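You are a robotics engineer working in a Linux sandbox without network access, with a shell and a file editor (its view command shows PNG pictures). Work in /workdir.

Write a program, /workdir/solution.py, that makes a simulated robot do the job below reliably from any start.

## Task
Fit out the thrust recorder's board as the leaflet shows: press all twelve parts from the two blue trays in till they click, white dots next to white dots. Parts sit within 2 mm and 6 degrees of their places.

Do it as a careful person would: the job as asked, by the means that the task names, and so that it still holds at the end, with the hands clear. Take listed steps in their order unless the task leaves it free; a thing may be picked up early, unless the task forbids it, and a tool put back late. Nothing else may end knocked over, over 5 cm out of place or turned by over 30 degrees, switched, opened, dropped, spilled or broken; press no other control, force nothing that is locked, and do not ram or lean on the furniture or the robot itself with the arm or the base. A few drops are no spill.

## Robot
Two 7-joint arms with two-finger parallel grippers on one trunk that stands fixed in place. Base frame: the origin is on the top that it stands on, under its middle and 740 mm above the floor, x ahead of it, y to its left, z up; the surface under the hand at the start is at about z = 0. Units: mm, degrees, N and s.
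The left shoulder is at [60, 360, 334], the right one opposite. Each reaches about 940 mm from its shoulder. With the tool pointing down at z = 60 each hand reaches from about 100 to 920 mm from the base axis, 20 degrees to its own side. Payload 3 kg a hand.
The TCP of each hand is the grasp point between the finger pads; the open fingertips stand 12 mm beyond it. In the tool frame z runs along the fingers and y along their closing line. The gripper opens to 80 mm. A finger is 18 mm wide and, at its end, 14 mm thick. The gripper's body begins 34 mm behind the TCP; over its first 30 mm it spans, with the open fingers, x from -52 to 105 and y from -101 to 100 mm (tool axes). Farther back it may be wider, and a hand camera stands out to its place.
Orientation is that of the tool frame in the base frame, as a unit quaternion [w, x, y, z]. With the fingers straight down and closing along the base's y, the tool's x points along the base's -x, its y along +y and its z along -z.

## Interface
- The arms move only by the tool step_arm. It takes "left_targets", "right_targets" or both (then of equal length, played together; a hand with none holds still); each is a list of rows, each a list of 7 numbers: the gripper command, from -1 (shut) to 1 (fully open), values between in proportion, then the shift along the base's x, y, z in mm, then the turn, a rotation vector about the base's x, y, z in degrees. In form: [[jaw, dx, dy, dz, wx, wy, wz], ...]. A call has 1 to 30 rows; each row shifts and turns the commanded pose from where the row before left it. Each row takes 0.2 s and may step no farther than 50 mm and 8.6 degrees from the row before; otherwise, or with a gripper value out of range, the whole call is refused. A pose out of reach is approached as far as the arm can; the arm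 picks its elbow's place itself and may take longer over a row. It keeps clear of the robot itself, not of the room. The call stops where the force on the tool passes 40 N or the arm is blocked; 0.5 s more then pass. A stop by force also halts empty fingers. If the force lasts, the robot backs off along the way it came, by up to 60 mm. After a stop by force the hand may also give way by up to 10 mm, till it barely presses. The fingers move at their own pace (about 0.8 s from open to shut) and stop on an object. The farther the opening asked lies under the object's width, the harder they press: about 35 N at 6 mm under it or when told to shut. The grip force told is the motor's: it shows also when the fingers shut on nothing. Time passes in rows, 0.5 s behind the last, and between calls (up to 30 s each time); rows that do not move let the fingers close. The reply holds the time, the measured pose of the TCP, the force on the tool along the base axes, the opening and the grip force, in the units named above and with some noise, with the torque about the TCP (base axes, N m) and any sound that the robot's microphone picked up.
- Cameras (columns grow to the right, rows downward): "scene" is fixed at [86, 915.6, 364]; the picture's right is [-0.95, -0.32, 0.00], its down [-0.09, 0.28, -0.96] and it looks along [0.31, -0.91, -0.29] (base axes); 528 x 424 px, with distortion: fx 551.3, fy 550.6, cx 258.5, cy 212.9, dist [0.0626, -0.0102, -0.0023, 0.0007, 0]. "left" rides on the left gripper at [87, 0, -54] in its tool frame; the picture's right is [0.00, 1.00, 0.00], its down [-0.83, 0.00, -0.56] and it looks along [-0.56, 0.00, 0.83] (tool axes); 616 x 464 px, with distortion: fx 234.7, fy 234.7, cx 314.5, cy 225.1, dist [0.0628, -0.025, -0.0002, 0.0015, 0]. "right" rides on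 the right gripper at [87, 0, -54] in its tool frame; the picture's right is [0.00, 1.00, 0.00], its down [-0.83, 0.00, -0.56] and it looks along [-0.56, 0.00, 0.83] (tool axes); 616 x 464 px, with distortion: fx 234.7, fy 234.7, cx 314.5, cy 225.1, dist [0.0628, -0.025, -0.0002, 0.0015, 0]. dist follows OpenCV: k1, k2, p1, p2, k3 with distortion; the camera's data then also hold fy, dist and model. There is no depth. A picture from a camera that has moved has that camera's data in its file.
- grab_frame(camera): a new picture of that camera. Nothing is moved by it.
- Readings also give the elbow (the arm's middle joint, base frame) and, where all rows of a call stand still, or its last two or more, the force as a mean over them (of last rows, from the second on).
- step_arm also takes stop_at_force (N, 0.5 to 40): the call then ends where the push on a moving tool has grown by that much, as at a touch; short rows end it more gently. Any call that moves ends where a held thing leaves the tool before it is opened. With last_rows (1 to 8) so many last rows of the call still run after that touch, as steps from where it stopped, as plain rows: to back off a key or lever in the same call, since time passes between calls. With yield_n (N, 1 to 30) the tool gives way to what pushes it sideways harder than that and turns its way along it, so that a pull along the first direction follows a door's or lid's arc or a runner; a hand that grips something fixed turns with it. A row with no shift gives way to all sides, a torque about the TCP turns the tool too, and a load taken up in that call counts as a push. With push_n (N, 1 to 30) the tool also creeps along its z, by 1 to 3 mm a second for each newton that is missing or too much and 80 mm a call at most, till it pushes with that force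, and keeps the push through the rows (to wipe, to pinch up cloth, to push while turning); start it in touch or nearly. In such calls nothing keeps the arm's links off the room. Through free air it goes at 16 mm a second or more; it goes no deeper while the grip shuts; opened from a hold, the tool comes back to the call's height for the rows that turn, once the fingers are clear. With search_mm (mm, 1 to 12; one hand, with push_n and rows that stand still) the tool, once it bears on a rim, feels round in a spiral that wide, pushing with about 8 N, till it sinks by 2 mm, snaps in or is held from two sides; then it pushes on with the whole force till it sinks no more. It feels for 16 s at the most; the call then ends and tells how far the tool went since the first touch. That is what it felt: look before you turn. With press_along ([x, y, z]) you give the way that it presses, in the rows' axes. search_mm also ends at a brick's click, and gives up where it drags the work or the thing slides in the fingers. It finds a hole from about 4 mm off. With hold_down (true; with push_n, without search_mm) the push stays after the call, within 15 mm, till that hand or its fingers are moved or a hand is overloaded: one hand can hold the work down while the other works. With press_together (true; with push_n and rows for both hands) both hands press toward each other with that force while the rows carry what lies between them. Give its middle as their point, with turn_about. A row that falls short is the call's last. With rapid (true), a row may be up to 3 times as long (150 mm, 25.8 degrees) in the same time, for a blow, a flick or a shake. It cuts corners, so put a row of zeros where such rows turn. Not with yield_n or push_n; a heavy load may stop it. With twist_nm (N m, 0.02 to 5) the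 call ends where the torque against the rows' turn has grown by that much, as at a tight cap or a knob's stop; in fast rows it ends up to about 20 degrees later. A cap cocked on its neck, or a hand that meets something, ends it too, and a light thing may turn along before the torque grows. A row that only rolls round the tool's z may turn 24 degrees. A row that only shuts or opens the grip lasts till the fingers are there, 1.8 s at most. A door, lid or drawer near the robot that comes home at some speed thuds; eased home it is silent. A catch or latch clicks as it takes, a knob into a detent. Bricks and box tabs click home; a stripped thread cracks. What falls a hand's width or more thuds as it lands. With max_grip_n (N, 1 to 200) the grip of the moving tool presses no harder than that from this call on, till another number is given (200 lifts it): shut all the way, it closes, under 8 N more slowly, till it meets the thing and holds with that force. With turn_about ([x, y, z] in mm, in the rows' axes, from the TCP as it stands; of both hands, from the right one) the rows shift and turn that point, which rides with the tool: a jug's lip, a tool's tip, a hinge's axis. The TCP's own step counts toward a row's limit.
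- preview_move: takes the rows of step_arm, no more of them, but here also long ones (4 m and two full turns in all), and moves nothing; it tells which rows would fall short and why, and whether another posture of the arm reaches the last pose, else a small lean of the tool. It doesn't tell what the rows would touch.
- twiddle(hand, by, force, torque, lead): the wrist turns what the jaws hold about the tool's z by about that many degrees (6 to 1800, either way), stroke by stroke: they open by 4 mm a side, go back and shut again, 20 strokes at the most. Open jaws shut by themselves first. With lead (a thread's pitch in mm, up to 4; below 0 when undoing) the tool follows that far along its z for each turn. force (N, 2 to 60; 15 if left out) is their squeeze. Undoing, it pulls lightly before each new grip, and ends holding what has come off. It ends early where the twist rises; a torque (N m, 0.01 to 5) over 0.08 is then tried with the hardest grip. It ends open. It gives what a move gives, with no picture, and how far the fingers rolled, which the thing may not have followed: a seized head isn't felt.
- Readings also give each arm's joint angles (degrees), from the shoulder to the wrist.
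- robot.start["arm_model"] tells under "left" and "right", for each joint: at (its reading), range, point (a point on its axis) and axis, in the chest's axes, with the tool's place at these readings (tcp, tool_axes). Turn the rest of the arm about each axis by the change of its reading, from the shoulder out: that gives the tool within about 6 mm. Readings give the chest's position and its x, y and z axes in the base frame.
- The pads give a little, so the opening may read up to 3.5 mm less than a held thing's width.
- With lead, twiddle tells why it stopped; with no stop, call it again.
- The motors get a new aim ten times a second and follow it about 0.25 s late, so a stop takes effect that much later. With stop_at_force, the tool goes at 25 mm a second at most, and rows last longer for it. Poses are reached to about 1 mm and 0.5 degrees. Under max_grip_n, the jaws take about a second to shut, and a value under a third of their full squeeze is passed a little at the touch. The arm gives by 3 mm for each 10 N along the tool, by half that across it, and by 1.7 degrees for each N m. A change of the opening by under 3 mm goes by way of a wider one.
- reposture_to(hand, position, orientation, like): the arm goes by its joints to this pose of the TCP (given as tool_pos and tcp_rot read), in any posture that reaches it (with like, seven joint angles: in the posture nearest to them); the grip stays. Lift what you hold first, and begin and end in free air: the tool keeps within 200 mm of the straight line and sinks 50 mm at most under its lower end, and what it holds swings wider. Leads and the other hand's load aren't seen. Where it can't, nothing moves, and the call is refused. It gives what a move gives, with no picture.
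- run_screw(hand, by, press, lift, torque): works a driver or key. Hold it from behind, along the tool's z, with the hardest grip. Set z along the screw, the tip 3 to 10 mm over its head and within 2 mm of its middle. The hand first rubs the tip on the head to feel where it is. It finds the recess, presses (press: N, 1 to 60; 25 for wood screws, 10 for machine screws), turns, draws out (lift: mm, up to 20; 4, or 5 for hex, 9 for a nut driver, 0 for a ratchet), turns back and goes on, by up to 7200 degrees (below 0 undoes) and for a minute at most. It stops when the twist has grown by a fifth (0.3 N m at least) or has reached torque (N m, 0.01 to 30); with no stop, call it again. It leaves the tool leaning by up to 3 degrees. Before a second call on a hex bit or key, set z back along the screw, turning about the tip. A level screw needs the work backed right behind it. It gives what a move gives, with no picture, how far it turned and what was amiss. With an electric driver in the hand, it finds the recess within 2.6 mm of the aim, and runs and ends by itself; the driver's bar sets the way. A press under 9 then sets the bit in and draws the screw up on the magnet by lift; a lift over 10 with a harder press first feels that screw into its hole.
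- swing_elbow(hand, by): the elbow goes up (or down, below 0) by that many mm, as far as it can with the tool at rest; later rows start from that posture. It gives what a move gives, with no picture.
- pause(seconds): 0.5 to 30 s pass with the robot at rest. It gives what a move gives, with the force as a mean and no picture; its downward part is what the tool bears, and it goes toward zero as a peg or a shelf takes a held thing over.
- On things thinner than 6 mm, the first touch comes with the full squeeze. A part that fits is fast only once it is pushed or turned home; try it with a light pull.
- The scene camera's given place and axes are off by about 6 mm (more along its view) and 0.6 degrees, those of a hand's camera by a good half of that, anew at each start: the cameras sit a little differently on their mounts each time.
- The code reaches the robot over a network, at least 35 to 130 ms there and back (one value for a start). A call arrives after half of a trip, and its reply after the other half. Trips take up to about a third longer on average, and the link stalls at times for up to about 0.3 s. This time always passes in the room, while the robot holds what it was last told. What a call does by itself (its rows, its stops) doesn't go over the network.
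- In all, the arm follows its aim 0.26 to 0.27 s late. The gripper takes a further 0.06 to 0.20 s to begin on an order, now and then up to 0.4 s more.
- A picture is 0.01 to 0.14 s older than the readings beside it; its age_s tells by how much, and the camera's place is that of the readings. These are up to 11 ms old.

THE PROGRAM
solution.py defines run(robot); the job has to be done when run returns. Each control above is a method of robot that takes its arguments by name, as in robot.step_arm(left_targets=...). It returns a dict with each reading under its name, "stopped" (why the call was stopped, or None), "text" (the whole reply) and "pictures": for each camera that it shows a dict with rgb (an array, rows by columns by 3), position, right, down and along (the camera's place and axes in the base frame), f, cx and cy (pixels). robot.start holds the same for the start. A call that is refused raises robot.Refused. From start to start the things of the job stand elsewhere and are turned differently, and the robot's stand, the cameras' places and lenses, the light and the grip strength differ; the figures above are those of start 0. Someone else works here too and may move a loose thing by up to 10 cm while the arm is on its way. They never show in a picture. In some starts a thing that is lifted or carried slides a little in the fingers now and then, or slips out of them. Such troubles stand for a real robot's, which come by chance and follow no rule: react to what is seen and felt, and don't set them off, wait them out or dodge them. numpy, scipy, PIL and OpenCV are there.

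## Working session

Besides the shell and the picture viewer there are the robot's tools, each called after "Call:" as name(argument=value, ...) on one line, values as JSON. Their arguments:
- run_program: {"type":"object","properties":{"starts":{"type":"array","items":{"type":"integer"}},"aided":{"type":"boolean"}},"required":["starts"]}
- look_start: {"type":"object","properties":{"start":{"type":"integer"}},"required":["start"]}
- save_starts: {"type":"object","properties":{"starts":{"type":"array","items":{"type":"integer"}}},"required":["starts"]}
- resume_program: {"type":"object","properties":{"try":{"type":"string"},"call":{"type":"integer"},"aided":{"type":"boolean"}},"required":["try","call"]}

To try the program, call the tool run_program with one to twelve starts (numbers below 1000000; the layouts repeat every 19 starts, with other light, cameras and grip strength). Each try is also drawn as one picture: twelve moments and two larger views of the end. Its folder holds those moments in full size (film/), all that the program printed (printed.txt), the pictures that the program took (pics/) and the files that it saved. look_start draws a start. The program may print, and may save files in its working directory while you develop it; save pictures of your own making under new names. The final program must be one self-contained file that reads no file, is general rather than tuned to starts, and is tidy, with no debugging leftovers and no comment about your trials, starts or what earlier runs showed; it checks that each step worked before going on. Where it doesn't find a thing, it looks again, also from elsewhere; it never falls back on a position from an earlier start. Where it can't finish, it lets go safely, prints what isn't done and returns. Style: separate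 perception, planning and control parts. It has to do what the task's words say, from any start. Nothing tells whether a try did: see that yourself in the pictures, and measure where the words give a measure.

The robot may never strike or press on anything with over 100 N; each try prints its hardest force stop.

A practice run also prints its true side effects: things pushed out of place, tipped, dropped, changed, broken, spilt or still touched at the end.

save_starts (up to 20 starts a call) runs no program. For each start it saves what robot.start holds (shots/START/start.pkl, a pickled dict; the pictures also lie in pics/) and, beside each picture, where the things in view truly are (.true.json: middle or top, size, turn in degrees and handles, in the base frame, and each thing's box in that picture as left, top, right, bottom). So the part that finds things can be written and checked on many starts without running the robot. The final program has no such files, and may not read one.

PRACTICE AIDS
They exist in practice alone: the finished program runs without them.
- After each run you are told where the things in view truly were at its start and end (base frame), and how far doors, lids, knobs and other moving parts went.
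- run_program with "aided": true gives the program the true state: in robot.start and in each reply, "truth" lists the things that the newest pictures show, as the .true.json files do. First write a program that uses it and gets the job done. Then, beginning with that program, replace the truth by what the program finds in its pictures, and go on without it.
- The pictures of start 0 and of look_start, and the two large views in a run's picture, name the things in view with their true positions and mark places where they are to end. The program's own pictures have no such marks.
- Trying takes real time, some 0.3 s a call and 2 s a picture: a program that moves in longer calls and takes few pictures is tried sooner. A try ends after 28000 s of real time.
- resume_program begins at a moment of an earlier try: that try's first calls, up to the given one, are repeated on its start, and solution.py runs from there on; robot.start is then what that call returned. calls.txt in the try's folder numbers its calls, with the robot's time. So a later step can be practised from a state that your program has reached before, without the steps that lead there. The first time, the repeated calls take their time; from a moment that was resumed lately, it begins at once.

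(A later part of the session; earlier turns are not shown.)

```bash
cd /workdir && cat src/f_parts.py src/m_room.py src/n_sight.py src/o_holds.py
```

```text
# ======================================================================================================================
# Perception: the parts
# ======================================================================================================================

LEVEL_AND_TURNED = np.array([4, 4, 1.5, 4, 4, 8.])


def rests(kind):
    """The ways in which a part may lie, each with how unlikely it is: on its pins, a side, an end or its head."""
    upright, head = (np.eye(3), 0.), (rot(X * 180), 1.)
    if kind.is_flat:
        return [upright, head]
    if kind.is_round:
        return [upright, head] + [(rot(X * 90) @ rot(Z * roll), .5) for roll in (range(0, 360, 90) if kind.key else [0])]
    signs = (1, -1) if kind.key == 360 else (1,)
    return [upright, head] + [(rot(axis * 90 * sign), odds) for axis, odds in ((X, 0.), (Y, 1.)) for sign in signs]


class Evidence:
    """For the pixels of a patch, how much better each material explains them than the ground does."""

    def __init__(self, patch):
        self.patch, self.maps = patch, {}
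        image = patch.image
        self.ground = sum(PAINTS[name].likelihood(image) for name in ('wood', 'tray')) / 2

    def of(self, material):
        if material not in self.maps:
            odds = (PAINTS[material].likelihood(self.patch.image) + .3) / (self.ground + .3)
            self.maps[material] = (np.log(odds) * self.patch.clear).astype(np.float32)
        return self.maps[material]

    def scores(self, shape, pose, reach=0):
        """The evidence for a shape at a pose, for each shift of its drawing by up to so many pixels."""
        self.patch.shape = shape
        canvas = self.patch.draw(pose)
        x, y, width, height = cv2.boundingRect(canvas)
        total = np.zeros((2 * reach + 1,) * 2, np.float32)
        if not width:
            return total
        materials = np.array([''] + shape.materials)[canvas[y:y + height, x:x + width]]
        for material in set(shape.materials):
            mask = (materials == material).astype(np.float32)
            if mask.any():
                field = np.pad(self.of(material), reach)[y:y + height + 2 * reach, x:x + width + 2 * reach]
                total += cv2.matchTemplate(field, mask, cv2.TM_CCORR)
        return total


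def recognise(kind, views, place, floor):
    """The pose of a part of this kind near a place, and the evidence for it."""
    shape = kind.shape
    room = Shape([block('', 0, 0, *[norm(np.ptp(shape.bounds, axis=0)) + 8] * 2, 0, 22)])
    clues = [Evidence(patch) for patch in (Patch(view, room, Pose([*place[:2], floor]), 6) for view in views) if patch.usable]
    if not clues:
        return None, 0.
    offsets = np.stack(np.meshgrid(*[np.arange(-7, 7.1, .7)] * 2, [0]), -1).reshape(-1, 3)
    guesses = []
    for rest, odds in rests(kind):
        for yaw in range(0, 360 if kind.key or abs(rest[2, 2]) < .5 else 1, 12):
            turn = rot(Z * yaw) @ rest
            middle = np.array([*place[:2], floor + np.ptp(shape.box @ turn[2]) / 2])
            pose = Pose(middle - turn @ shape.middle, turn)
            total = 0
            for clue in clues:
                shifts = np.round(clue.patch.view.project(middle + offsets) - clue.patch.view.project(middle)).astype(int)
                reach = abs(shifts).max()
                total = total + clue.scores(shape, pose, reach)[shifts[:, 1] + reach, shifts[:, 0] + reach]
            guesses.append((total.max() * (1 - .03 * odds), odds, pose.shifted(offsets[total.argmax()])))
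    tried = []
    for _, odds, pose in sorted(guesses, key=lambda guess: -guess[0]):
        if len(tried) < 4 and all(norm(pose.twist_to(other)[3:]) > 35 for _, other in tried):
            pose = align([Patch(clue.patch.view, shape, pose) for clue in clues], pose, LEVEL_AND_TURNED, (2., 1., 1., 0., 0., 0.))
            tried.append((sum(float(clue.scores(shape, pose)[0, 0]) for clue in clues) * (1 - .03 * odds), pose))
    score, pose = max(tried, key=lambda found: found[0])
    recognise.tried = tried
    return align([Patch(clue.patch.view, shape, pose) for clue in clues], pose, LEVEL_AND_TURNED, FINE[1:]), score


# ======================================================================================================================
# Planning: room to move
# ======================================================================================================================

class Boxes:
    """A set of boxes, each with its middle, its axes (as columns) and its half sizes."""

    def __init__(self, middles=(), axes=(), halves=()):
        self.middles, self.halves = np.reshape(middles, (-1, 3)), np.reshape(halves, (-1, 3))
        self.axes = np.reshape(axes, (-1, 3, 3))

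    @classmethod
    def between(cls, low, high, margin=0.):
        low, high = np.reshape(low, (-1, 3)), np.reshape(high, (-1, 3))
        return cls((low + high) / 2, [np.eye(3)] * len(low), (high - low) / 2 + margin)

    @classmethod
    def round(cls, solids, margin=0.):
        return cls.between([solid.low for solid in solids], [solid.high for solid in solids], margin)

    def at(self, pose):
        return Boxes(pose(self.middles), pose.R @ self.axes, self.halves)

    def __add__(self, other):
        return Boxes(*(np.concatenate(pair) for pair in zip((self.middles, self.axes, self.halves),
                                                            (other.middles, other.axes, other.halves))))

    def extents(self):
        return np.einsum('nij,nj->ni', abs(self.axes), self.halves)

    def gap(self, other, enough=10.):
        """A lower bound of the distance between the two sets, up to `enough`; below zero where they overlap."""
        apart = abs(self.middles[:, None] - other.middles) - self.extents()[:, None] - other.extents()
        i, j = np.nonzero(apart.max(2) < enough)
        if not len(i):
            return enough
        one, two = self.axes[i].transpose(0, 2, 1), other.axes[j].transpose(0, 2, 1)
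        lines = np.concatenate([one, two, np.cross(one[:, :, None], two[:, None]).reshape(-1, 9, 3)], axis=1)
        lengths = np.linalg.norm(lines, axis=2)
        gaps = (abs(lines @ (self.middles[i] - other.middles[j])[..., None])
                - abs(lines @ self.axes[i]) @ self.halves[i][..., None]
                - abs(lines @ other.axes[j]) @ other.halves[j][..., None])[..., 0]
        return min(enough, float(np.where(lengths > .05, gaps / np.maximum(lengths, .05), -np.inf).max(1).min()))


HAND_BOXES = Boxes.round(HAND_SOLIDS, 2.) + Boxes.round(WRIST_SOLIDS, 5.)
TABLE = Boxes.between([-500, -1500, -100], [1500, 1500, 0])
ARM_FEET = Boxes.between([[-60, 285, 0], [-60, -435, 0]], [[135, 435, 400], [135, -285, 400]])


@functools.lru_cache(maxsize=None)
def hand_boxes(opening):
    return Boxes.round(finger_solids(opening)) + HAND_BOXES


DOWN = np.diag([-1., 1, -1])
SHOULDERS = {'left': np.array([60., 360, 334]), 'right': np.array([60., -360, 334])}
WRIST_MIDDLE, WRIST_RANGE = {'left': -45., 'right': 45.}, 160.
NEAREST_REACH, FARTHEST_REACH = 265., 790.


def hand_turn(yaw, tilt=0., roll=0.):
    """The tool's axes: fingers down, tilted with the camera's side down, rolled with one finger down, and turned."""
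    return rot(Z * yaw) @ rot(X * roll) @ rot(-Y * tilt) @ DOWN


def yaw_of(pose):
    return heading(pose.R[:, 1]) - 90


def bearing(hand, point):
    return heading(point - SHOULDERS[hand])


def wrist_turn(hand, pose):
    """How far the wrist is turned from the middle of its range."""
    return wrap(yaw_of(pose) - bearing(hand, pose.p) - WRIST_MIDDLE[hand])


def radius_of(hand, pose):
    """How far the wrist stands out from the shoulder, as seen from above."""
    return norm((pose.p - 150 * pose.R[:, 2] - SHOULDERS[hand])[:2])


def within_reach(hand, pose):
    return NEAREST_REACH < radius_of(hand, pose) < FARTHEST_REACH and abs(wrist_turn(hand, pose)) < WRIST_RANGE


def sweep(hand, start, end, pace=40.):
    """Poses from one to another, on a way that keeps off the shoulder and doesn't wind the wrist up."""
    shoulder = SHOULDERS[hand]
    turns = [wrist_turn(hand, pose) + WRIST_MIDDLE[hand] for pose in (start, end)]
    leans = [rotvec(rot(-Z * yaw_of(pose)) @ pose.R @ DOWN) for pose in (start, end)]
    least = min(norm((pose.p - shoulder)[:2]) for pose in (start, end))
    count = int(np.ceil(max(norm(end.p - start.p) / pace, (abs(turns[1] - turns[0]) + norm(leans[1] - leans[0])) / 10, 1)))
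    poses = []
    for share in np.arange(1, count) / count:
        out = start.p + share * (end.p - start.p) - shoulder
        out[:2] *= max(1, min(least, 320) / norm(out[:2]))
        yaw = heading(out) + turns[0] + share * (turns[1] - turns[0])
        poses.append(Pose(shoulder + out, rot(Z * yaw) @ rot(leans[0] + share * (leans[1] - leans[0])) @ DOWN))
    return poses + [end]


def route(hand, start, end, is_free):
    """A free way between two poses: straight if that will do, else up, over and down. None if there is none."""
    near = norm(end.p - start.p) < 150
    for height in (0,) * near + (110, 160, 240, 340):
        marks = [start, start.at_height(max(height, start.p[2])), end.at_height(max(height, end.p[2])), end]
        way = [pose for a, b in zip(marks, marks[1:]) if norm(a.twist_to(b)) > .01 for pose in sweep(hand, a, b, 25.)]
        if all(is_free(pose) for pose in way[:-1]):
            return way or [end]
    return None


# ======================================================================================================================
# Planning: where to look from
# ======================================================================================================================

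EYE_PLACE, EYE_SLANT = np.array([87., 0, -54]), 34.


def vantage(target, yaw, tilt, slant, distance):
    """The tool's pose from which its camera sees a target from that distance, and that far from straight above."""
    turn = hand_turn(yaw, tilt)
    return Pose(target - distance * hand_turn(yaw, slant)[:, 2] - turn @ EYE_PLACE, turn)


def survey_poses(hand):
    side = np.sign(SHOULDERS[hand][1])
    return [vantage(np.array([390, side * y, 0]), 0, -EYE_SLANT, 0, 340) for y in (80, 250, 420)]


def parking_pose(hand):
    return Pose([430, 1.1 * SHOULDERS[hand][1], 470], DOWN)


def calibration_poses(hand, board):
    """For each of several quite different views of the board, the poses that would do, the best first."""
    ahead = bearing(hand, board.p) / 3
    wishes = ((0, -32, 0, 50), (0, 8, 0, -50), (-75, -15, 0, 0), (-35, -30, -40, -40), (35, 0, -20, 40), (75, -15, 0, 0))
    return [[vantage(board.p + [x, y, DECK_Z], ahead + yaw * share, tilt, tilt + EYE_SLANT - 4, distance)
             for distance, share in ((155, 1), (185, 1), (185, .6), (230, .6))] for yaw, tilt, x, y in wishes]


def close_poses(hand, target, slant, near):
    """Poses for a close look at a place on the table, the best first; they are best with the yaw of the near pose."""
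    choices = []
    for yaw, lean, distance in itertools.product(range(-180, 180, 20), (0, 14, -14), (130, 160, 200)):
        pose = vantage(target, yaw, .6 * slant - 23 + lean, slant, distance)
        cost = abs(wrist_turn(hand, pose) - wrist_turn(hand, near)) / 60 + abs(lean) / 14 + (distance - 130) / 10
        if within_reach(hand, pose):
            choices.append((cost + abs(wrist_turn(hand, pose)) / 200, pose))
    return [pose for _, pose in sorted(choices, key=lambda choice: choice[0])]


# ======================================================================================================================
# Planning: how to hold a part
# ======================================================================================================================

class Hold:
    """A way to hold a part: the tool's pose in the part's frame, the width held and the opening to come in with."""

    def __init__(self, tool, width, play, cost):
        self.tool, self.width, self.play, self.cost = tool, width, play, cost
        self.opening = int(round(width + 2 * play))


def extent(kind, direction):
    """Half the size of a part's body along a direction of its own frame."""
    half = np.ptp(kind.body, axis=0) / 2
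    if kind.is_round:
        return half[0] * norm(direction[:2]) + half[2] * abs(direction[2])
    return half @ abs(direction)


def upper_side(kind, pose):
    """The side of a part that faces up, as a direction in its own frame."""
    up = pose.R[2]
    if kind.is_round and abs(up[2]) < .7:
        return unit(up * [1, 1, 0])
    return np.eye(3)[abs(up).argmax()] * np.sign(up[abs(up).argmax()])


def closing_lines(kind, side):
    """The directions in which the fingers can close when they come from that side."""
    if abs(side[2]) > .7:
        return [rot(Z * turn)[:, 1] for turn in range(0, 360, 15 if kind.is_round else 90)]
    return [np.cross(side, Z), np.cross(Z, side), Z, -Z]


def hold_at(kind, side, line, bite, slide=0., tilt=0., play=4., cost=0.):
    """Fingers that come from a side, close along a line and reach `bite` past the body's near face."""
    across = np.cross(side, line)
    turn = np.array([across, line, -side]).T @ rot(-Y * tilt)
    lowest = FINGER_REACH * abs(turn[:, 2] @ side) + FINGER_WIDTH / 2 * abs(turn[:, 0] @ side)
    place = kind.body.mean(0) + side * (extent(kind, side) - bite + lowest) + across * (slide - 9 * turn[:, 2] @ across)
    width = 2 * extent(kind, line)
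    if abs(line[2]) > .7:
        place, width = place - Z * (kind.body[:, 2].mean() - kind.height / 2), kind.height
    return Hold(Pose(place, turn), width, play, cost)


def bites(kind, side):
    """How far the fingers may reach down a part, the firmest first."""
    if kind.is_flat:
        return [3.7] if side[2] > 0 else [4.5]
    full = 2 * extent(kind, side) - (1.5 if abs(side[2]) > .7 else .9)
    return [min(full, 12.)] + [bite for bite in (6.5, 3.8) if bite < full - 1]


def holds(kind, side, tilts):
    """The holds on a part from one side, the best first."""
    found = []
    for line in closing_lines(kind, side):
        room = extent(kind, np.cross(side, line))
        slides = [0] + [sign * step for step in (3, 6, 9, 13) for sign in (1, -1) if step <= room + 2 * (not kind.is_round)]
        for (rank, bite), slide, tilt, play in itertools.product(enumerate(bites(kind, side)), slides, tilts, (4., 2.)):
            cost = (rank + abs(slide) / 4 + abs(tilt) / 12 + (4 - play) / 1.5 + 4 * (abs(line[2]) > .7)
                    + (extent(kind, line) > room + 1) * (2 if room < 4 else .5))
            found.append(hold_at(kind, side, line, bite + 2.5 * (kind.is_flat and abs(tilt) > 20), slide, tilt, play, cost))
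    return sorted(found, key=lambda hold: hold.cost)


def handover_holds(kind, side):
    """Pairs of holds for turning a part pins-down: one hand has it from the given side, the other takes it from above."""
    pairs = []
    half = extent(kind, Z)
    for line, flip, play in itertools.product(closing_lines(kind, side)[::1 + 2 * kind.is_round * (side[2] < -.7)], (1, -1), (4., 2.)):
        if abs(line[2]) > .7:
            continue
        cost = (4 - play) / 1.5
        if kind.is_flat:
            giver = hold_at(kind, side, line, bites(kind, side)[0], play=play)
            taker = hold_at(kind, Z, flip * np.cross(Z, line), bites(kind, Z)[0])
        else:
            taker = hold_at(kind, Z, flip * line, half - .5)
            if side[2] < -.7:
                giver = hold_at(kind, side, line, half - 1, play=play)
            else:
                camera_up = np.cross(side, line)[2]
                giver = hold_at(kind, side, line, bites(kind, side)[0], -camera_up * (FINGER_WIDTH / 2 + 1), play=play)
                cost += 2 * (camera_up > 0) + (taker.tool.R[:, 0] @ side > 0)
        if HAND_BOXES.at(giver.tool).gap(HAND_BOXES.at(taker.tool)) > 2:
            giver.cost = cost
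            pairs.append((giver, taker))
    return sorted(pairs, key=lambda pair: pair[0].cost)


def meeting_poses(giver_hand, giver, taker):
    """Poses of a part in mid-air at which the two hands, leaning toward each other, could both hold it."""
    one, two = -giver.tool.R[:, 2], -taker.tool.R[:, 2]
    toward = unit(one - two)
    if norm(one + two) > .5:
        ups = [unit(one + two)]
    else:
        ups = [unit(-giver.tool.R[:, 0] - taker.tool.R[:, 0]), unit(giver.tool.R[:, 0] + taker.tool.R[:, 0])]
    for spin, x, z, up in itertools.product((0, 25, -25, 50, -50), (400, 360), (150, 230), ups):
        outward = rot(Z * spin) @ Y * np.sign(SHOULDERS[giver_hand][1])
        turn = np.array([outward, Z, np.cross(outward, Z)]).T @ np.array([toward, up, np.cross(toward, up)])
        yield Pose([x, 0, z], turn)
```

```bash
cd /workdir && cat src/r_arm.py dev/x_common.py dev/x_1.py dev/lib.py dev/x_data.py dev/t_rec.py dev/t_fit.py dev/mk.sh dev/lg.sh
```

```text
# ======================================================================================================================
# Control: the arms
# ======================================================================================================================

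class Setback(Exception):
    """A step did not work out; the message tells how."""


def rows_along(start, way, jaw, pace=45., turn=8.):
    """Rows of step_arm that lead through the poses."""
    rows = []
    for pose in way:
        twist = start.twist_to(pose)
        count = int(np.ceil(max(norm(twist[:3]) / pace, norm(twist[3:]) / turn, 1)))
        rows += [[jaw, *map(float, twist / count)]] * count
        start = pose
    return rows


class Arm:
    """One arm with its hand and its camera. Every move is laid out from where the hand is measured to be."""

    def __init__(self, robot, name, readings):
        self.robot, self.name, self.readings = robot, name, readings
        self.opening = FULL_OPENING
        self.mount = Pose()
        self.eye = self.pose.inv() @ View(robot.start['pictures'][name]).told

    def reading(self, what):
        return self.readings[f'{self.name}_{what}']

    @property
    def pose(self):
        return Pose(self.reading('tool_pos'), Rotation.from_quat(np.roll(self.reading('tcp_rot'), -1)).as_matrix())

    @property
    def width(self):
        return float(self.reading('gripper_width'))

    @property
    def force(self):
        return np.array(self.reading('ft_force'), float)

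    @property
    def jaw(self):
        return float(np.clip(2 * self.opening / FULL_OPENING - 1, -1, 1))

    def still(self, count):
        return [[self.jaw, 0, 0, 0, 0, 0, 0]] * count

    def play(self, rows, **options):
        """Runs the rows; gives the reason if they were stopped."""
        for begin in range(0, len(rows), 30):
            self.readings.update(self.robot.step_arm(**{f'{self.name}_targets': rows[begin:begin + 30]}, **options))
            if self.readings['stopped']:
                return self.readings['stopped']
        return None

    def follow(self, way, pace=45., rest=1):
        """Moves through free air. What the arm had given under a load is made up in a second move."""
        stopped = self.play(rows_along(self.pose, way, self.jaw, pace) + self.still(rest))
        if not stopped and 3 < norm(way[-1].p - self.pose.p) < 15:
            stopped = self.play(rows_along(self.pose, way[-1:], self.jaw, pace) + self.still(rest))
        miss = self.pose.twist_to(way[-1])
        if stopped or norm(miss[:3]) > 5 or norm(miss[3:]) > 4:
            raise Setback(f'the {self.name} hand did not get where it was sent ({stopped or "out of reach"})')

    def settle(self, pose, back, within=.6):
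        """Comes exactly to a pose. The joints stick a little, so each correction comes in anew from `back`."""
        for _ in range(4):
            miss = self.pose.twist_to(pose)
            if norm(np.cross(miss[:3], unit(back))) < within and norm(miss[:3]) < 2 * within and norm(miss[3:]) < .6:
                break
            self.follow([pose.shifted(back), pose.shifted(back), pose.shifted(back / 2), pose])

    def feel(self, shift, force, pace=3.):
        """Moves slowly by the shift, or till it meets that force; tells whether it met it."""
        return bool(self.play(rows_along(self.pose, [self.pose.shifted(shift)], self.jaw, pace), stop_at_force=force))

    def set_opening(self, opening, **options):
        self.opening = opening
        self.play(self.still(2), **options)

    def can_follow(self, way):
        """Asks the robot whether the arm gets through all these poses."""
        way = way[::-1][::int(np.ceil(len(way) / 28))][::-1]
        rows = rows_along(self.pose, way, self.jaw, 1e4, 1e4)
        try:
            return 'every row' in self.robot.preview_move(**{f'{self.name}_targets': rows})['text']
        except self.robot.Refused:
            return False

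    def look(self):
        """A new view from the hand's camera, with the hand itself masked out."""
        view = View(self.robot.grab_frame(camera=self.name)['pictures'][self.name], self.mount)
        view.tool = view.told @ self.eye.inv()
        view.whole = view.clear
        view.clear = view.clear & ~grow(view.outline(Shape(finger_solids(self.width) + HAND_SOLIDS[:1]), view.tool), 4)
        return view

import pickle, time
np.set_printoptions(precision=2,suppress=True,linewidth=170)
LOG=open('log.txt','w')
def log(*a): print(*a,file=LOG,flush=True)
class Spy:
    def __init__(s,robot):
        s.r=robot; s.start=robot.start; s.Refused=robot.Refused; s.truth={}; s.pic=None; s.take(robot.start)
    def take(s,r):
        T={}
        for t in r.get('truth') or []: T.setdefault(t['name'],[]).append(t)
        for n,L in T.items():
            old=[o for o in s.truth.get(n,[]) if all(norm(np.subtract(o['centre'],t['centre']))>12 for t in L)]
            s.truth[n]=(L+old)[:2 if any(k in n for k in('amplifier','plug','tray')) else 1]
        s.now=r.get('truth')
    def __getattr__(s,n):
        def f(**k):
            r=getattr(s.r,n)(**k); s.take(r); s.reply=r
            if n=='grab_frame': s.pic=r['pictures'][k['camera']]
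            return r
        return f
class X_:
    def __init__(s,robot):
        s.robot=Spy(robot); s.readings=dict(robot.start)
        s.arms={h:Arm(s.robot,h,s.readings) for h in SHOULDERS}
    def room(s):
        t=s.robot.truth['thrust recorder leaflet'][0]; P=Pose([*t['centre'][:2],0],rot(Z*(t['yaw']+90)))
        lf=Boxes.between([0,-210,0],[200,210,310],6).at(P@Pose([-96.5,0,0],rot(Y*31)))
        return TABLE+ARM_FEET+lf+Boxes.between([[100,-900,0],[100,t['centre'][1]+465,0]],[[600,900,24],[600,900,72]])
    def go(s,h,poses,room=None):
        a=s.arms[h]; room=room or s.room(); free=lambda p:hand_boxes(a.opening).at(p).gap(room)>0
        for p in poses:
            if within_reach(h,p) and free(p):
                way=route(h,a.pose,p,free)
                if way and a.can_follow(way): a.follow(way,rest=2); return True
        return False
    def shot(s,h,name):
        a=s.arms[h]; v=a.look()
        pickle.dump({'pic':s.robot.pic,'truth':s.robot.now,'hand':h,'eye':(a.eye.p,a.eye.R),'mount':(a.mount.p,a.mount.R),'width':a.width,'tool':(a.pose.p,a.pose.R)},open(name+'.pkl','wb'))
        return v
    def begin(s):
        views=[]
        for h,a in s.arms.items():
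            for i,p in enumerate(survey_poses(h)):
                a.follow(sweep(h,a.pose,p),rest=2); views.append(s.shot(h,f'survey_{h}_{i}'))
            a.follow(sweep(h,a.pose,parking_pose(h)))
        l,board=max((search_board(v,()) for v in views[:2]+views[3:5]),key=first); log('board',l,board.p,heading(board.R[:,0]))
        s.board={}
        for h,a in s.arms.items():
            vs=[s.shot(h,f'cal_{h}_{i}') for i,ps in enumerate(calibration_poses(h,board)) if s.go(h,ps)]
            a.mount,s.board[h],r=calibrate(vs,board); log(h,len(vs),a.mount.p,rotvec(a.mount.R),s.board[h].p,rotvec(s.board[h].R),r)
            s.go(h,[parking_pose(h)])
        pickle.dump({h:(a.mount.p,a.mount.R,s.board[h].p,s.board[h].R) for h,a in s.arms.items()},open('mounts.pkl','wb'))
KN={'amplifier':AMPLIFIER,'current':CURRENT,'processor':PROCESSOR,'clock':CLOCK,'display':DISPLAY,'relay':RELAY,'buzzer':BUZZER,'terminal':PLUG,'fuse':FUSE,'menu':KNOB}
def status(a,tag,ref=None):
    r=a.readings; p=a.pose
    ex=[l for l in r['text'].split('\n') if any(k in l.lower() for k in('sound','click','heard','stopp','went','felt','sank'))]
    log(tag,'p',p.p-(0 if ref is None else ref),'F',a.force,'T',a.reading('torque'),'w',a.width,a.reading('gripper_force'),'STOP' if r['stopped'] else '',[e[:230] for e in ex if 'stopped in' not in e] or '')
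def locate(x,h,name,j=0,tag=''):
    a=x.arms[h]; n=[k for k in x.robot.truth if k.split()[1]==name][0]; kind=KN[name]
    t=sorted(x.robot.truth[n],key=lambda t:t['centre'][1])[j]; c=np.array(t['centre']); vs=[]
    for i,slant in enumerate((5,38)):
        assert x.go(h,close_poses(h,c,slant,a.pose)[:60]); vs.append(x.shot(h,f'{name}{j}{tag}_{i}'))
    t=min(x.robot.truth[n],key=lambda t:norm(t['centre']-c)); c=np.array(t['centre'])
    if t['tilt']<20:
        R=rot(Z*t['yaw']); pose=Pose(c-R@kind.shape.middle,R)
        pose=align([Patch(v,kind.shape,pose) for v in vs],pose,np.array([3,3,2,.1,.1,3]),COARSE_TO_FINE+FINE)
    else: pose=recognise(kind,vs,c,t['foot_top_z'][0])[0]
    log('located',name,pose(kind.shape.middle),t['centre'],heading(pose.R[:,0]),t['yaw'],'up',pose.R[:,2],pose.R[:,1])
    return kind,pose
def inhand(x,h,kind,grip,name,hidden=None):
    a=x.arms[h]; v=x.shot(h,name); pose=v.tool@grip
    w=copy.copy(v); w.clear=v.whole
    pose=align([Patch(w,kind.shape,pose,10,hidden)],pose,np.array([.3,1,.15,.3,1,.5]),COARSE_TO_FINE+FINE,v.tool.R)
    g=v.tool.inv()@pose; log('inhand',g.p,'diff',grip.twist_to(g)); pickle.dump((kind.name,pose.p,pose.R),open(name+'.fit','wb'))
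    return v,pose,g
def pick(x,h,kind,pose,tool,width):
    a=x.arms[h]; a.set_opening(width+10)
    assert x.go(h,[tool.shifted(-30*tool.R[:,2])]),'no way'
    a.follow([tool.shifted(-8*tool.R[:,2])],15); a.settle(tool.shifted(-4*tool.R[:,2]),5*Z); status(a,'above',tool.p)
    a.feel(Z*(tool.p-a.pose.p),4); status(a,'down',tool.p)
    a.set_opening(0); a.play(a.still(3)); status(a,'shut',tool.p); grip=a.pose.inv()@pose
    a.follow([a.pose.shifted(40*Z)],10,2); status(a,'lifted')
    return grip
def hover(x,h,kind,grip,sock,seated,tag,gap=3):
    a=x.arms[h]; board=x.board[h]; up=(SOCKET_Z if kind is not KNOB else SHAFT_Z)-kind.seat_z+gap
    assert x.go(h,[(board@sock.seat).shifted((up+15)*Z)@grip.inv()]),'no way'
    a.settle((board@sock.seat).shifted(up*Z)@grip.inv(),5*Z); a.play(a.still(1))
    v,pose,grip=inhand(x,h,kind,grip,tag); v.clear&=~grow(v.outline(kind.shape,pose),3)
    l,b=shift_board(v,board,seated); b,_=fit_board(v,b,seated); log('board',round(l,2),(board@sock.seat).twist_to(b@sock.seat))
    return b@sock.seat,grip,up

def probe(a,seat,grip,up,offs):
    out=[]
    for off in offs:
        goal=seat.shifted(seat.R@[*off,0])@grip.inv()
        a.settle(goal.shifted((up-1)*Z),4*Z,.3); e=(a.pose.p-(seat@grip.inv()).p)@seat.R
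        a.feel(-6*Z,5,1.); a.play(a.still(3)); e2=(a.pose.p-(seat@grip.inv()).p)@seat.R
        log('  probe',off,e[:2],'->',e2,'F',a.force@seat.R,'snap' if 'heard' in a.readings['text'] else '')
        a.play([[a.jaw,0,0,2.,0,0,0]]*3)
def push(a,goal,most=22):
    for k in range(30):
        a.play([[a.jaw,0,0,-1.2,0,0,0]]+a.still(2)); log('  step',a.pose.p-goal.p,a.force,[l for l in a.readings['text'].split('\n') if 'heard' in l] or '')
        if a.force[2]>most or a.readings['stopped'] or a.pose.p[2]<goal.p[2]-3: break

def seat_ok(x,h,sock,hold,spin=0):
    t=x.board[h]@sock.seat@Pose(R=rot(Z*spin))@hold.tool
    return within_reach(h,t) and hand_boxes(hold.opening).at(t.shifted(6*Z)).gap(x.room())>-4
def insert(x,h,kind,grip,sock,seated,name,offs):
    a=x.arms[h]
    seat,grip,up=hover(x,h,kind,grip,sock,seated,name+'_hover')
    probe(a,seat,grip,up,offs)
    goal=seat@grip.inv()
    a.settle(goal.shifted((up-1.5)*Z),4*Z,.3); push(a,goal)
    inhand(x,h,kind,grip,name+'_in')
    a.set_opening(a.width+9); status(a,'open',goal.p); a.follow([a.pose.shifted(30*Z)],10,2); x.shot(h,name+'_after')
    seated.append(sock)
OFFS=[(0,d) for d in (-2.1,-1.4,-.7,0,.7,1.4,2.1)]+[(d,0) for d in (-3,-1.5,1.5,3)]
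def run(robot):
    x=X_(robot); x.begin(); seated=[]
    for name,j,si,h in (('processor',0,5,'right'),('menu',0,11,'right')):
      try:
        a=x.arms[h]; sock=SOCKETS[si]; log('=====',name)
        kind,pose=locate(x,h,name,j)
        if kind is KNOB: pose=Pose(pose.p,rot(Z*heading(x.board[h].R[:,0])))
        hold=next(g for g in holds(kind,Z,(0,)) if within_reach(h,pose@g.tool) and seat_ok(x,h,sock,g) and abs(wrist_turn(h,pose@g.tool))<100)
        log('hold',hold.tool.p,hold.width)
        grip=pick(x,h,kind,pose,pose@hold.tool,hold.width)
        _,_,g2=inhand(x,h,kind,grip,name+'_held')
        insert(x,h,kind,grip,sock,seated,name,OFFS)
      except Exception as e: log('FAILED',repr(e)); a.set_opening(60); a.follow([a.pose.shifted(50*Z)])
    for name,j,si in (('terminal',0,9),('fuse',0,2)):
      try:
        A,B=x.arms['right'],x.arms['left']; sock=SOCKETS[si]; log('=====',name); x.go('left',[parking_pose('left')])
        kind,pose=locate(x,'right',name,j)
        giver,taker=next((g,t) for g,t in handover_holds(kind,upper_side(kind,pose)) if within_reach('right',pose@g.tool) and seat_ok(x,'left',sock,t))
        log('cost',giver.cost,giver.tool.p,taker.tool.p)
        grip=pick(x,'right',kind,pose,pose@giver.tool,giver.width)
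        _,_,grip=inhand(x,'right',kind,grip,name+'_held')
        st=next(m for m in meeting_poses('right',giver,taker) if within_reach('right',m@giver.tool) and within_reach('left',m@taker.tool))
        assert x.go('right',[st@giver.tool]); status(A,'A'); log(A.reading('joint angles'))
        B.set_opening(taker.opening+2); pose=A.pose@grip; t=pose@taker.tool; vs=[]
        assert x.go('left',[t@Pose([0,0,-110])])
        for i,d in enumerate(([-45,0,-70],[0,0,-22])):
            B.follow([t@Pose(d)],20,2); v=x.shot('left',f'{name}_meet{i}'); v.clear=v.whole; vs.append(v)
        p2=align([Patch(v,kind.shape,pose) for v in vs],pose,np.array([3,3,3,1,1,1.]),(3.,3.)+COARSE_TO_FINE+FINE); log('meet',pose.twist_to(p2),B.reading('joint angles'))
        for i in (0,1): pickle.dump((kind.name,p2.p,p2.R),open(f'{name}_meet{i}.fit','wb'))
        t=p2@taker.tool; back=-t.R[:,2]
        B.settle(t.shifted(8*back),5*back); B.feel(-back*((B.pose.p-t.p)@back),3); status(B,'B in',t.p)
        B.set_opening(0); B.play(B.still(3)); status(B,'B shut',t.p); status(A,'A'); grip=B.pose.inv()@p2
        A.set_opening(giver.opening+4); status(A,'A open'); status(B,'B',t.p); A.follow([A.pose@Pose([0,0,-70])],15)
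        x.go('right',[parking_pose('right')]); _,_,grip=inhand(x,'left',kind,grip,name+'_taken')
        insert(x,'left',kind,grip,sock,seated,name,OFFS)
      except Exception as e: log('FAILED',repr(e)); return
import glob,pickle,os,sys,time,json
for _f in sorted(glob.glob('/workdir/src/[a-y]_*.py')): exec(compile(open(_f).read(),_f,'exec'))
np.set_printoptions(precision=2,suppress=True,linewidth=170)
def load(f): return pickle.load(open(f,'rb'))
def tile(ims,cols,out='/workdir/dev/v.png'):
    h=max(i.shape[0] for i in ims); w=max(i.shape[1] for i in ims)
    ims=[cv2.copyMakeBorder(i,0,h-i.shape[0],0,w-i.shape[1],0) for i in ims]
    while len(ims)%cols: ims.append(ims[0]*0)
    cv2.imwrite(out,np.vstack([np.hstack(ims[i:i+cols]) for i in range(0,len(ims),cols)]))
def overlay(patch,pose,px=220,text='',lines=True):
    im=np.clip(patch.image[...,::-1]*255,0,255).astype(np.uint8)
    im=cv2.resize(im,None,fx=4,fy=4,interpolation=cv2.INTER_CUBIC)
    if lines and pose is not None:
        c=patch.draw(pose,4); e=(c!=np.roll(c,1,0))|(c!=np.roll(c,1,1)); im[e]=(255,0,255)
    s=px/max(im.shape[:2]); im=np.ascontiguousarray(cv2.resize(im,None,fx=s,fy=s,interpolation=cv2.INTER_AREA)[::-1,::-1])
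    cv2.putText(im,text,(2,11),0,.38,(255,255,255),1); return im
def mounts(run): return {h:(Pose(m[0],m[1]),Pose(m[2],m[3])) for h,m in load(f'{run}/mounts.pkl').items()}
def getview(f,mount=None):
    d=load(f); h=d['hand']
    v=View(d['pic'],mount or mounts(os.path.dirname(f))[h][0]); v.tool=v.told@Pose(*d['eye']).inv(); v.truth=d['truth']; v.hand=h; v.width=d['width']
    v.clear&=~grow(v.outline(Shape(finger_solids(d['width'])+HAND_SOLIDS[:1]),v.tool),4); return v
def u8(im): return np.ascontiguousarray(np.clip(im[...,::-1]*255,0,255).astype(np.uint8))
KN={'amplifier':AMPLIFIER,'current':CURRENT,'processor':PROCESSOR,'clock':CLOCK,'display':DISPLAY,'relay':RELAY,'buzzer':BUZZER,'terminal':PLUG,'fuse':FUSE,'menu':KNOB}
def fitfile(f):
    n,p,R=load(f); return [k for k in KINDS if k.name==n][0],Pose(p,R)

def run(robot):
    x=X_(robot); x.begin()
    pickle.dump(x.robot.truth,open('truth.pkl','wb')); x.robot.truth=copy.deepcopy(x.robot.truth)
    todo=[(n.split()[1]+str(j),t) for n,L in x.robot.truth.items() for j,t in enumerate(L) if n.split()[1] in KN]
    log(len(todo))
    for rnd in (0,1):
      for h,a in x.arms.items():
        for n,t in sorted(todo,key=lambda o:o[1]['centre'][1]):
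            c=np.array(t['centre']); 
            if rnd==0 and (c[1]>0)!=(h=='left'): continue
            ok=0
            for i,slant in enumerate((5,38)):
                try:
                    if x.go(h,close_poses(h,c,slant,a.pose)[:150]): x.shot(h,f'{n}_{i}'); ok+=1
                except Setback as e: log(n,e)
            log(h,n,c,ok)
            if ok==2: todo.remove((n,t))
        x.go(h,[parking_pose(h)])
    print('left over',[n for n,t in todo])
from lib import *
import mfit
ims=[]
for name,kind in [('amplifier',AMPLIFIER),('current',CURRENT),('processor',PROCESSOR),('clock',CLOCK),('display',DISPLAY),('relay',RELAY),('buzzer',BUZZER),('terminal',PLUG),('fuse',FUSE),('menu',KNOB)]:
    for run,vs,t in mfit.cases(name):
        vs=[View.__new__(View) for v in vs[:2] if 1] and [(lambda w:(w.__dict__.update(v.__dict__),w)[1])(View.__new__(View)) for v in (vs[1],vs[-1])]
        t0=time.time(); pose,sc=recognise(kind,vs,np.array(t['centre'])+[3,-2,0],2.)
        print(name,run,pose(kind.shape.middle)-t['centre'],round(wrap(heading(pose.R[:,0])-t['yaw']),1),round(angle_between(pose.R[:,2],Z)),t['tilt'],[round(s) for s,_ in recognise.tried],round(time.time()-t0,1))
        ims+=[overlay(Patch(v,kind.shape,pose),pose,150) for v in vs]
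tile(ims,10)
from lib import *
def closes():
    for run in ['../runs/007_start0','../runs/007_start4']+sorted(glob.glob('../runs/013_start[23]*')):
        if not os.path.exists(run+'/truth.pkl'): continue
        T=load(run+'/truth.pkl')
        for n,L in T.items():
            for j,t in enumerate(L):
                nm=n.split()[1]; fs=[f'{run}/{nm}{j}_{i}.pkl' for i in (0,1)]
                if nm in KN and all(os.path.exists(f) for f in fs):
                    vs=[getview(f) for f in fs]
                    ts=[u for u in vs[0].truth if u['name']==n]
                    if ts and vs[0].hand==vs[1].hand: yield run[-2:],nm,fs,vs,min(ts,key=lambda u:norm(np.subtract(u['centre'],t['centre'])))
if __name__=='__main__':
    out=[]
    for run,nm,fs,vs,t in closes():
        kind=KN[nm]; c=np.array(t['centre'])
        if t['tilt']<20:
            R=rot(Z*t['yaw']); pose=Pose(c-R@kind.shape.middle,R)
            pose=align([Patch(v,kind.shape,pose) for v in vs],pose,np.array([2,2,1,.3,.3,1]),COARSE_TO_FINE)
        else: pose=recognise(kind,vs,c,t['foot_top_z'][0])[0]
        out.append((run,nm,fs,t,pose.p,pose.R))
    pickle.dump(out,open('closefits.pkl','wb'))
    for nm in KN:
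        e=np.array([Pose(p,R)(KN[nm].shape.middle)-t['centre'] for r,n,f,t,p,R in out if n==nm]); print(nm,len(e),e.mean(0),e.std(0))
    print([(r,n,round(angle_between(R[:,2],Z)),round(wrap(heading(R[:,0])-t['yaw']))) for r,n,f,t,p,R in out if t['tilt']>=20])
#!/bin/bash
# usage: mk.sh [extra files]  -> solution.py
cd /workdir; cat src/[a-y]_*.py "$@" > solution.py; python3 -m py_compile solution.py && wc -l solution.py
#!/bin/bash
cd /workdir; cut -c1-${2:-200} $(ls -d runs/*_start$1 | tail -1)/log.txt | sed 's/  */ /g; s/\[ /[/g'
```

```bash
cd /workdir && head -c 9000 dev/tab.txt; ls shots | head -40; ls runs/013_start20 | head -60
```

```text
== start 0 L [546.2, 105.2, 309.3] R [552.2, -402.7, 261.8] scene [ 86.  915.6 364. ] (424, 528, 3) (464, 616, 3) 234.7 chest [-0.1, 0.0, 333.8]
    recorder carrier board     [356.0, 4.0, 18.0] [216.0, 146.0, 36.0] -94.0 0 [0.0, 36.0]
    blue processor module      [183.0, 145.0, 6.0] [44.0, 19.0, 13.0] 132.0 0 [0.0, 13.0]
    green amplifier module     [452.0, 246.0, 9.0] [30.0, 20.0, 11.0] -74.0 0 [4.0, 15.0]
    green amplifier module     [242.0, -242.0, 5.0] [30.0, 20.0, 11.0] -92.0 0 [0.0, 11.0]
    red current module         [481.0, -83.0, 6.0] [26.0, 18.0, 13.0] 45.0 0 [0.0, 13.0]
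    purple clock module        [255.0, 399.0, 6.0] [24.0, 22.0, 13.0] 114.0 0 [0.0, 13.0]
    teal display module        [479.0, 103.0, 6.0] [42.0, 26.0, 11.0] -38.0 0 [0.0, 11.0]
    orange relay               [471.0, -32.0, 10.0] [19.0, 16.0, 20.0] -156.0 0 [0.0, 21.0]
    black buzzer               [492.0, 25.0, 8.0] [14.0, 14.0, 15.0] 59.0 0 [0.0, 15.0]
    yellow fuse                [346.0, -340.0, 6.0] [19.0, 5.0, 17.0] -39.0 87 [3.0, 9.0]
    green terminal plug        [405.0, -263.0, 10.0] [21.0, 12.0, 20.0] -103.0 90 [4.0, 16.0]
    green terminal plug        [382.0, 196.0, 10.0] [21.0, 12.0, 20.0] 71.0 90 [4.0, 16.0]
    silver menu knob           [205.0, 29.0, 8.0] [18.0, 18.0, 15.0] 47.0 0 [0.0, 15.0]
    thrust recorder leaflet    [615.0, -10.0, 133.0] [420.0, 193.0, 265.0] -90.0 0 [0.0, 265.0]
    blue parts tray            [365.0, -265.0, 7.0] [220.0, 220.0, 14.0] -90.0 0 [0.0, 14.0]
    yellow duster              [341.0, -594.0, 17.0] None None None None
== start 1 L [552.1, 92.8, 301.8] R [496.8, -452.2, 248.6] scene [ -51.7   88.8 1046.2] (424, 528, 3) (464, 616, 3) 234.7 chest [0.1, -0.2, 334.0]
    recorder carrier board     [338.0, -80.0, 18.0] [216.0, 146.0, 36.0] -3.0 0 [0.0, 36.0]
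    blue processor module      [278.0, 114.0, 10.0] [44.0, 19.0, 13.0] -102.0 0 [4.0, 17.0]
    green amplifier module     [323.0, 277.0, 9.0] [30.0, 20.0, 11.0] -118.0 0 [4.0, 15.0]
    green amplifier module     [450.0, -302.0, 9.0] [30.0, 20.0, 11.0] 127.0 0 [4.0, 15.0]
    red current module         [352.0, -407.0, 10.0] [26.0, 18.0, 13.0] 108.0 0 [4.0, 17.0]
    purple clock module        [312.0, 346.0, 6.0] [24.0, 22.0, 13.0] -42.0 0 [0.0, 13.0]
    teal display module        [200.0, 267.0, 6.0] [42.0, 26.0, 11.0] 147.0 0 [0.0, 11.0]
    orange relay               [238.0, -359.0, 10.0] [19.0, 16.0, 20.0] 2.0 0 [0.0, 21.0]
    black buzzer               [462.0, 286.0, 11.0] [14.0, 14.0, 15.0] -166.0 90 [3.0, 19.0]
    yellow fuse                [478.0, -59.0, 9.0] [19.0, 5.0, 17.0] -121.0 0 [0.0, 17.0]
    green terminal plug        [271.0, 45.0, 6.0] [21.0, 12.0, 20.0] -155.0 90 [0.0, 12.0]
    green terminal plug        [316.0, 190.0, 10.0] [21.0, 12.0, 20.0] 34.0 90 [4.0, 16.0]
    silver menu knob           [275.0, -305.0, 12.0] [18.0, 18.0, 15.0] -3.0 0 [4.0, 19.0]
    thrust recorder leaflet    [611.0, -32.0, 133.0] [420.0, 193.0, 265.0] -91.0 0 [0.0, 265.0]
    blue parts tray            [365.0, -315.0, 7.0] [220.0, 220.0, 14.0] -90.0 0 [0.0, 14.0]
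    yellow duster              [341.0, -644.0, 17.0] None None None None
== start 2 L [623.7, 241.7, 296.6] R [593.9, -308.9, 273.4] scene [ -6.1  40.2 988.2] (424, 528, 3) (464, 616, 3) 234.7 chest [0.0, 0.0, 333.9]
    recorder carrier board     [354.0, 6.0, 18.0] [216.0, 146.0, 36.0] -91.0 0 [0.0, 36.0]
    blue processor module      [161.0, 285.0, 6.0] [44.0, 19.0, 13.0] 35.0 0 [0.0, 13.0]
    green amplifier module     [416.0, 196.0, 9.0] [30.0, 20.0, 11.0] 74.0 0 [4.0, 15.0]
    green amplifier module     [308.0, -190.0, 9.0] [30.0, 20.0, 11.0] 138.0 0 [4.0, 15.0]
    red current module         [240.0, -232.0, 6.0] [26.0, 18.0, 13.0] 94.0 0 [0.0, 13.0]
    purple clock module        [305.0, 403.0, 6.0] [24.0, 22.0, 13.0] 153.0 0 [0.0, 13.0]
    teal display module        [528.0, 277.0, 6.0] [42.0, 26.0, 11.0] -166.0 0 [0.0, 11.0]
    orange relay               [418.0, -348.0, 14.0] [19.0, 16.0, 20.0] -87.0 0 [4.0, 25.0]
    black buzzer               [456.0, 8.0, 8.0] [14.0, 14.0, 15.0] -149.0 0 [0.0, 15.0]
    yellow fuse                [365.0, -180.0, 6.0] [19.0, 5.0, 17.0] 140.0 87 [3.0, 9.0]
    green terminal plug        [219.0, -121.0, 6.0] [21.0, 12.0, 20.0] -125.0 90 [0.0, 12.0]
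    green terminal plug        [226.0, -54.0, 6.0] [21.0, 12.0, 20.0] -45.0 90 [0.0, 12.0]
    silver menu knob           [475.0, -127.0, 8.0] [18.0, 18.0, 15.0] -106.0 0 [0.0, 15.0]
    thrust recorder leaflet    [615.0, -10.0, 133.0] [420.0, 193.0, 265.0] -90.0 0 [0.0, 265.0]
    blue parts tray            [361.0, -268.0, 7.0] [220.0, 220.0, 14.0] -90.0 0 [0.0, 14.0]
    blue module tray           [365.0, 245.0, 7.0] [220.0, 220.0, 14.0] -90.0 0 [0.0, 14.0]
== start 3 L [485.1, -7.6, 269.1] R [415.8, -475.4, 345.3] scene [ -93.7 -100.8 1014.1] (424, 528, 3) (464, 616, 3) 234.7 chest [-0.1, -0.1, 334.0]
    recorder carrier board     [338.0, -72.0, 18.0] [216.0, 146.0, 36.0] -84.0 0 [0.0, 36.0]
    blue processor module      [395.0, 181.0, 10.0] [44.0, 19.0, 13.0] 170.0 0 [4.0, 17.0]
    green amplifier module     [234.0, 228.0, 9.0] [30.0, 20.0, 11.0] -22.0 0 [4.0, 15.0]
    green amplifier module     [198.0, -191.0, 5.0] [30.0, 20.0, 11.0] 54.0 0 [0.0, 11.0]
    red current module         [265.0, -320.0, 10.0] [26.0, 18.0, 13.0] 71.0 0 [4.0, 17.0]
    purple clock module        [177.0, -41.0, 6.0] [24.0, 22.0, 13.0] -10.0 0 [0.0, 13.0]
    teal display module        [196.0, 45.0, 6.0] [42.0, 26.0, 11.0] -4.0 0 [0.0, 11.0]
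    orange relay               [202.0, -82.0, 10.0] [19.0, 16.0, 20.0] -176.0 0 [0.0, 21.0]
    black buzzer               [412.0, 235.0, 12.0] [14.0, 14.0, 15.0] 136.0 0 [4.0, 19.0]
    yellow fuse                [268.0, -440.0, 9.0] [19.0, 5.0, 17.0] -127.0 0 [0.0, 17.0]
    green terminal plug        [171.0, -12.0, 6.0] [21.0, 12.0, 20.0] 7.0 90 [0.0, 12.0]
    green terminal plug        [308.0, 211.0, 10.0] [21.0, 12.0, 20.0] 18.0 90 [4.0, 16.0]
    silver menu knob           [266.0, -394.0, 12.0] [18.0, 18.0, 15.0] -158.0 0 [4.0, 19.0]
    thrust recorder leaflet    [560.0, -58.0, 133.0] [420.0, 193.0, 265.0] -89.0 0 [0.0, 265.0]
    blue module tray           [315.0, 195.0, 7.0] [220.0, 220.0, 14.0] -90.0 0 [0.0, 14.0]
    yellow duster              [291.0, -644.0, 17.0] None None None None
== start 4 L [593.7, 146.1, 245.2] R [573.6, -317.1, 349.0] scene [ 73.  849.5 319.2] (424, 528, 3) (464, 616, 3) 234.7 chest [-0.0, -0.2, 334.0]
    recorder carrier board     [365.0, 40.0, 18.0] [216.0, 146.0, 36.0] -90.0 0 [0.0, 36.0]
    blue processor module      [193.0, 234.0, 6.0] [44.0, 19.0, 13.0] -140.0 0 [0.0, 13.0]
    green amplifier module     [268.0, 385.0, 9.0] [30.0, 20.0, 11.0] 90.0 0 [4.0, 15.0]
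    green amplifier module     [487.0, -297.0, 5.0] [30.0, 20.0, 11.0] 93.0 0 [0.0, 11.0]
    red current module         [408.0, -275.0, 10.0] [26.0, 18.0, 13.0] 164.0 0 [4.0, 17.0]
    purple clock module        [298.0, 264.0, 12.0] [24.0, 22.0, 13.0] -40.0 1 [6.0, 19.0]
    teal display module        [432.0, 220.0, 10.0] [42.0, 26.0, 11.0] -65.0 0 [4.0, 15.0]
    orange relay               [467.0, 128.0, 10.0] [19.0, 16.0, 20.0] 34.0 0 [0.0, 21.0]
    black buzzer               [380.0, 173.0, 8.0] [14.0, 14.0, 15.0] 66.0 0 [0.0, 15.0]
    yellow fuse                [398.0, -165.0, 6.0] [19.0, 5.0, 17.0] 75.0 87 [3.0, 9.0]
    green terminal plug        [389.0, -341.0, 6.0] [21.0, 12.0, 20.0] -3.0 90 [0.0, 12.0]
    green terminal plug        [253.0, 146.0, 6.0] [21.0, 12.0, 20.0] -97.0 90 [0.0, 12.0]
    silver menu knob           [223.0, -264.0, 8.0] [18.0, 18.0, 15.0] 90.0 0 [0.0, 15.0]
    thrust recorder leaflet    [606.0, 19.0, 133.0] [420.0, 193.0, 265.0] -90.0 0 [0.0, 265.0]
    blue module tray           [365.0, 295.0, 7.0] [220.0, 220.0, 14.0] -90.0 0 [0.0, 14.0]
    blue parts tray            [365.0, -215.0, 7.0] [220.0, 220.0, 14.0] -90.0 0 [0.0, 14.0]
== start 5 L [551.8, -13.4, 253.8] R [454.7, -524.9, 351.5] scene [  85.2  -81.5 1054.8] (424, 528, 3) (464, 616, 3) 234.7 chest [-0.1, -0.1, 334.1]
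    recorder carrier board     [378.0, -159.0, 18.0] [216.0, 146.0, 36.0] -69.0 0 [0.0, 36.0]
    blue processor module      [120.0, 144.0, 6.0] [44.0, 19.0, 13.0] -59.0 0 [0.0, 13.0]
    green amplifier module     [319.0, 100.0, 9.0] [30.0, 20.0, 11.0] -105.0 0 [4.0, 15.0]
    green amplifier module     [175.0, -250.0, 5.0] [30.0, 20.0, 11.0] -15.0 0 [0.0, 11.0]
    red current module         [178.0, -341.0, 6.0] [26.0, 18.0, 13.0] -148.0 0 [0.0, 13.0]
    purple clock module        [322.0, 5.0, 10.0] [24.0, 22.0, 13.0] -124.0 0 [4.0, 17.0]
    teal display module        [161.0, 18.0, 6.0] [42.0, 26.0, 11.0] -15.0 0 [0.0, 11.0]
    orange relay               [212.0, -195.0, 10.0] [19.0, 16.0, 20.0] 6.0 0 [0.0, 21.0]
    black buzzer               [426.0, 60.0, 12.0] [14.0, 14.0, 15.0] -66.0 0 [4.0, 19.0]
    yellow fuse                [397.0, -405.0, 6.0] [19.0, 5.0, 170
1
10
11
12
13
14
15
16
17
18
2
3
4
5
6
7
8
9
amplifier0_0.pkl
amplifier0_1.pkl
amplifier1_0.pkl
amplifier1_1.pkl
buzzer0_0.pkl
buzzer0_1.pkl
cal_left_0.pkl
cal_left_1.pkl
cal_left_2.pkl
cal_left_3.pkl
cal_left_4.pkl
cal_left_5.pkl
cal_right_0.pkl
cal_right_1.pkl
cal_right_2.pkl
cal_right_3.pkl
cal_right_4.pkl
cal_right_5.pkl
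calls.txt
clock0_0.pkl
clock0_1.pkl
current0_0.pkl
current0_1.pkl
display0_0.pkl
film
film.png
fuse0_0.pkl
fuse0_1.pkl
log.txt
menu0_0.pkl
menu0_1.pkl
mounts.pkl
pics
printed.txt
processor0_0.pkl
processor0_1.pkl
relay0_0.pkl
relay0_1.pkl
solution.py
survey_left_0.pkl
survey_left_1.pkl
survey_left_2.pkl
survey_right_0.pkl
survey_right_1.pkl
survey_right_2.pkl
terminal0_0.pkl
terminal0_1.pkl
terminal1_0.pkl
terminal1_1.pkl
truth.pkl
```

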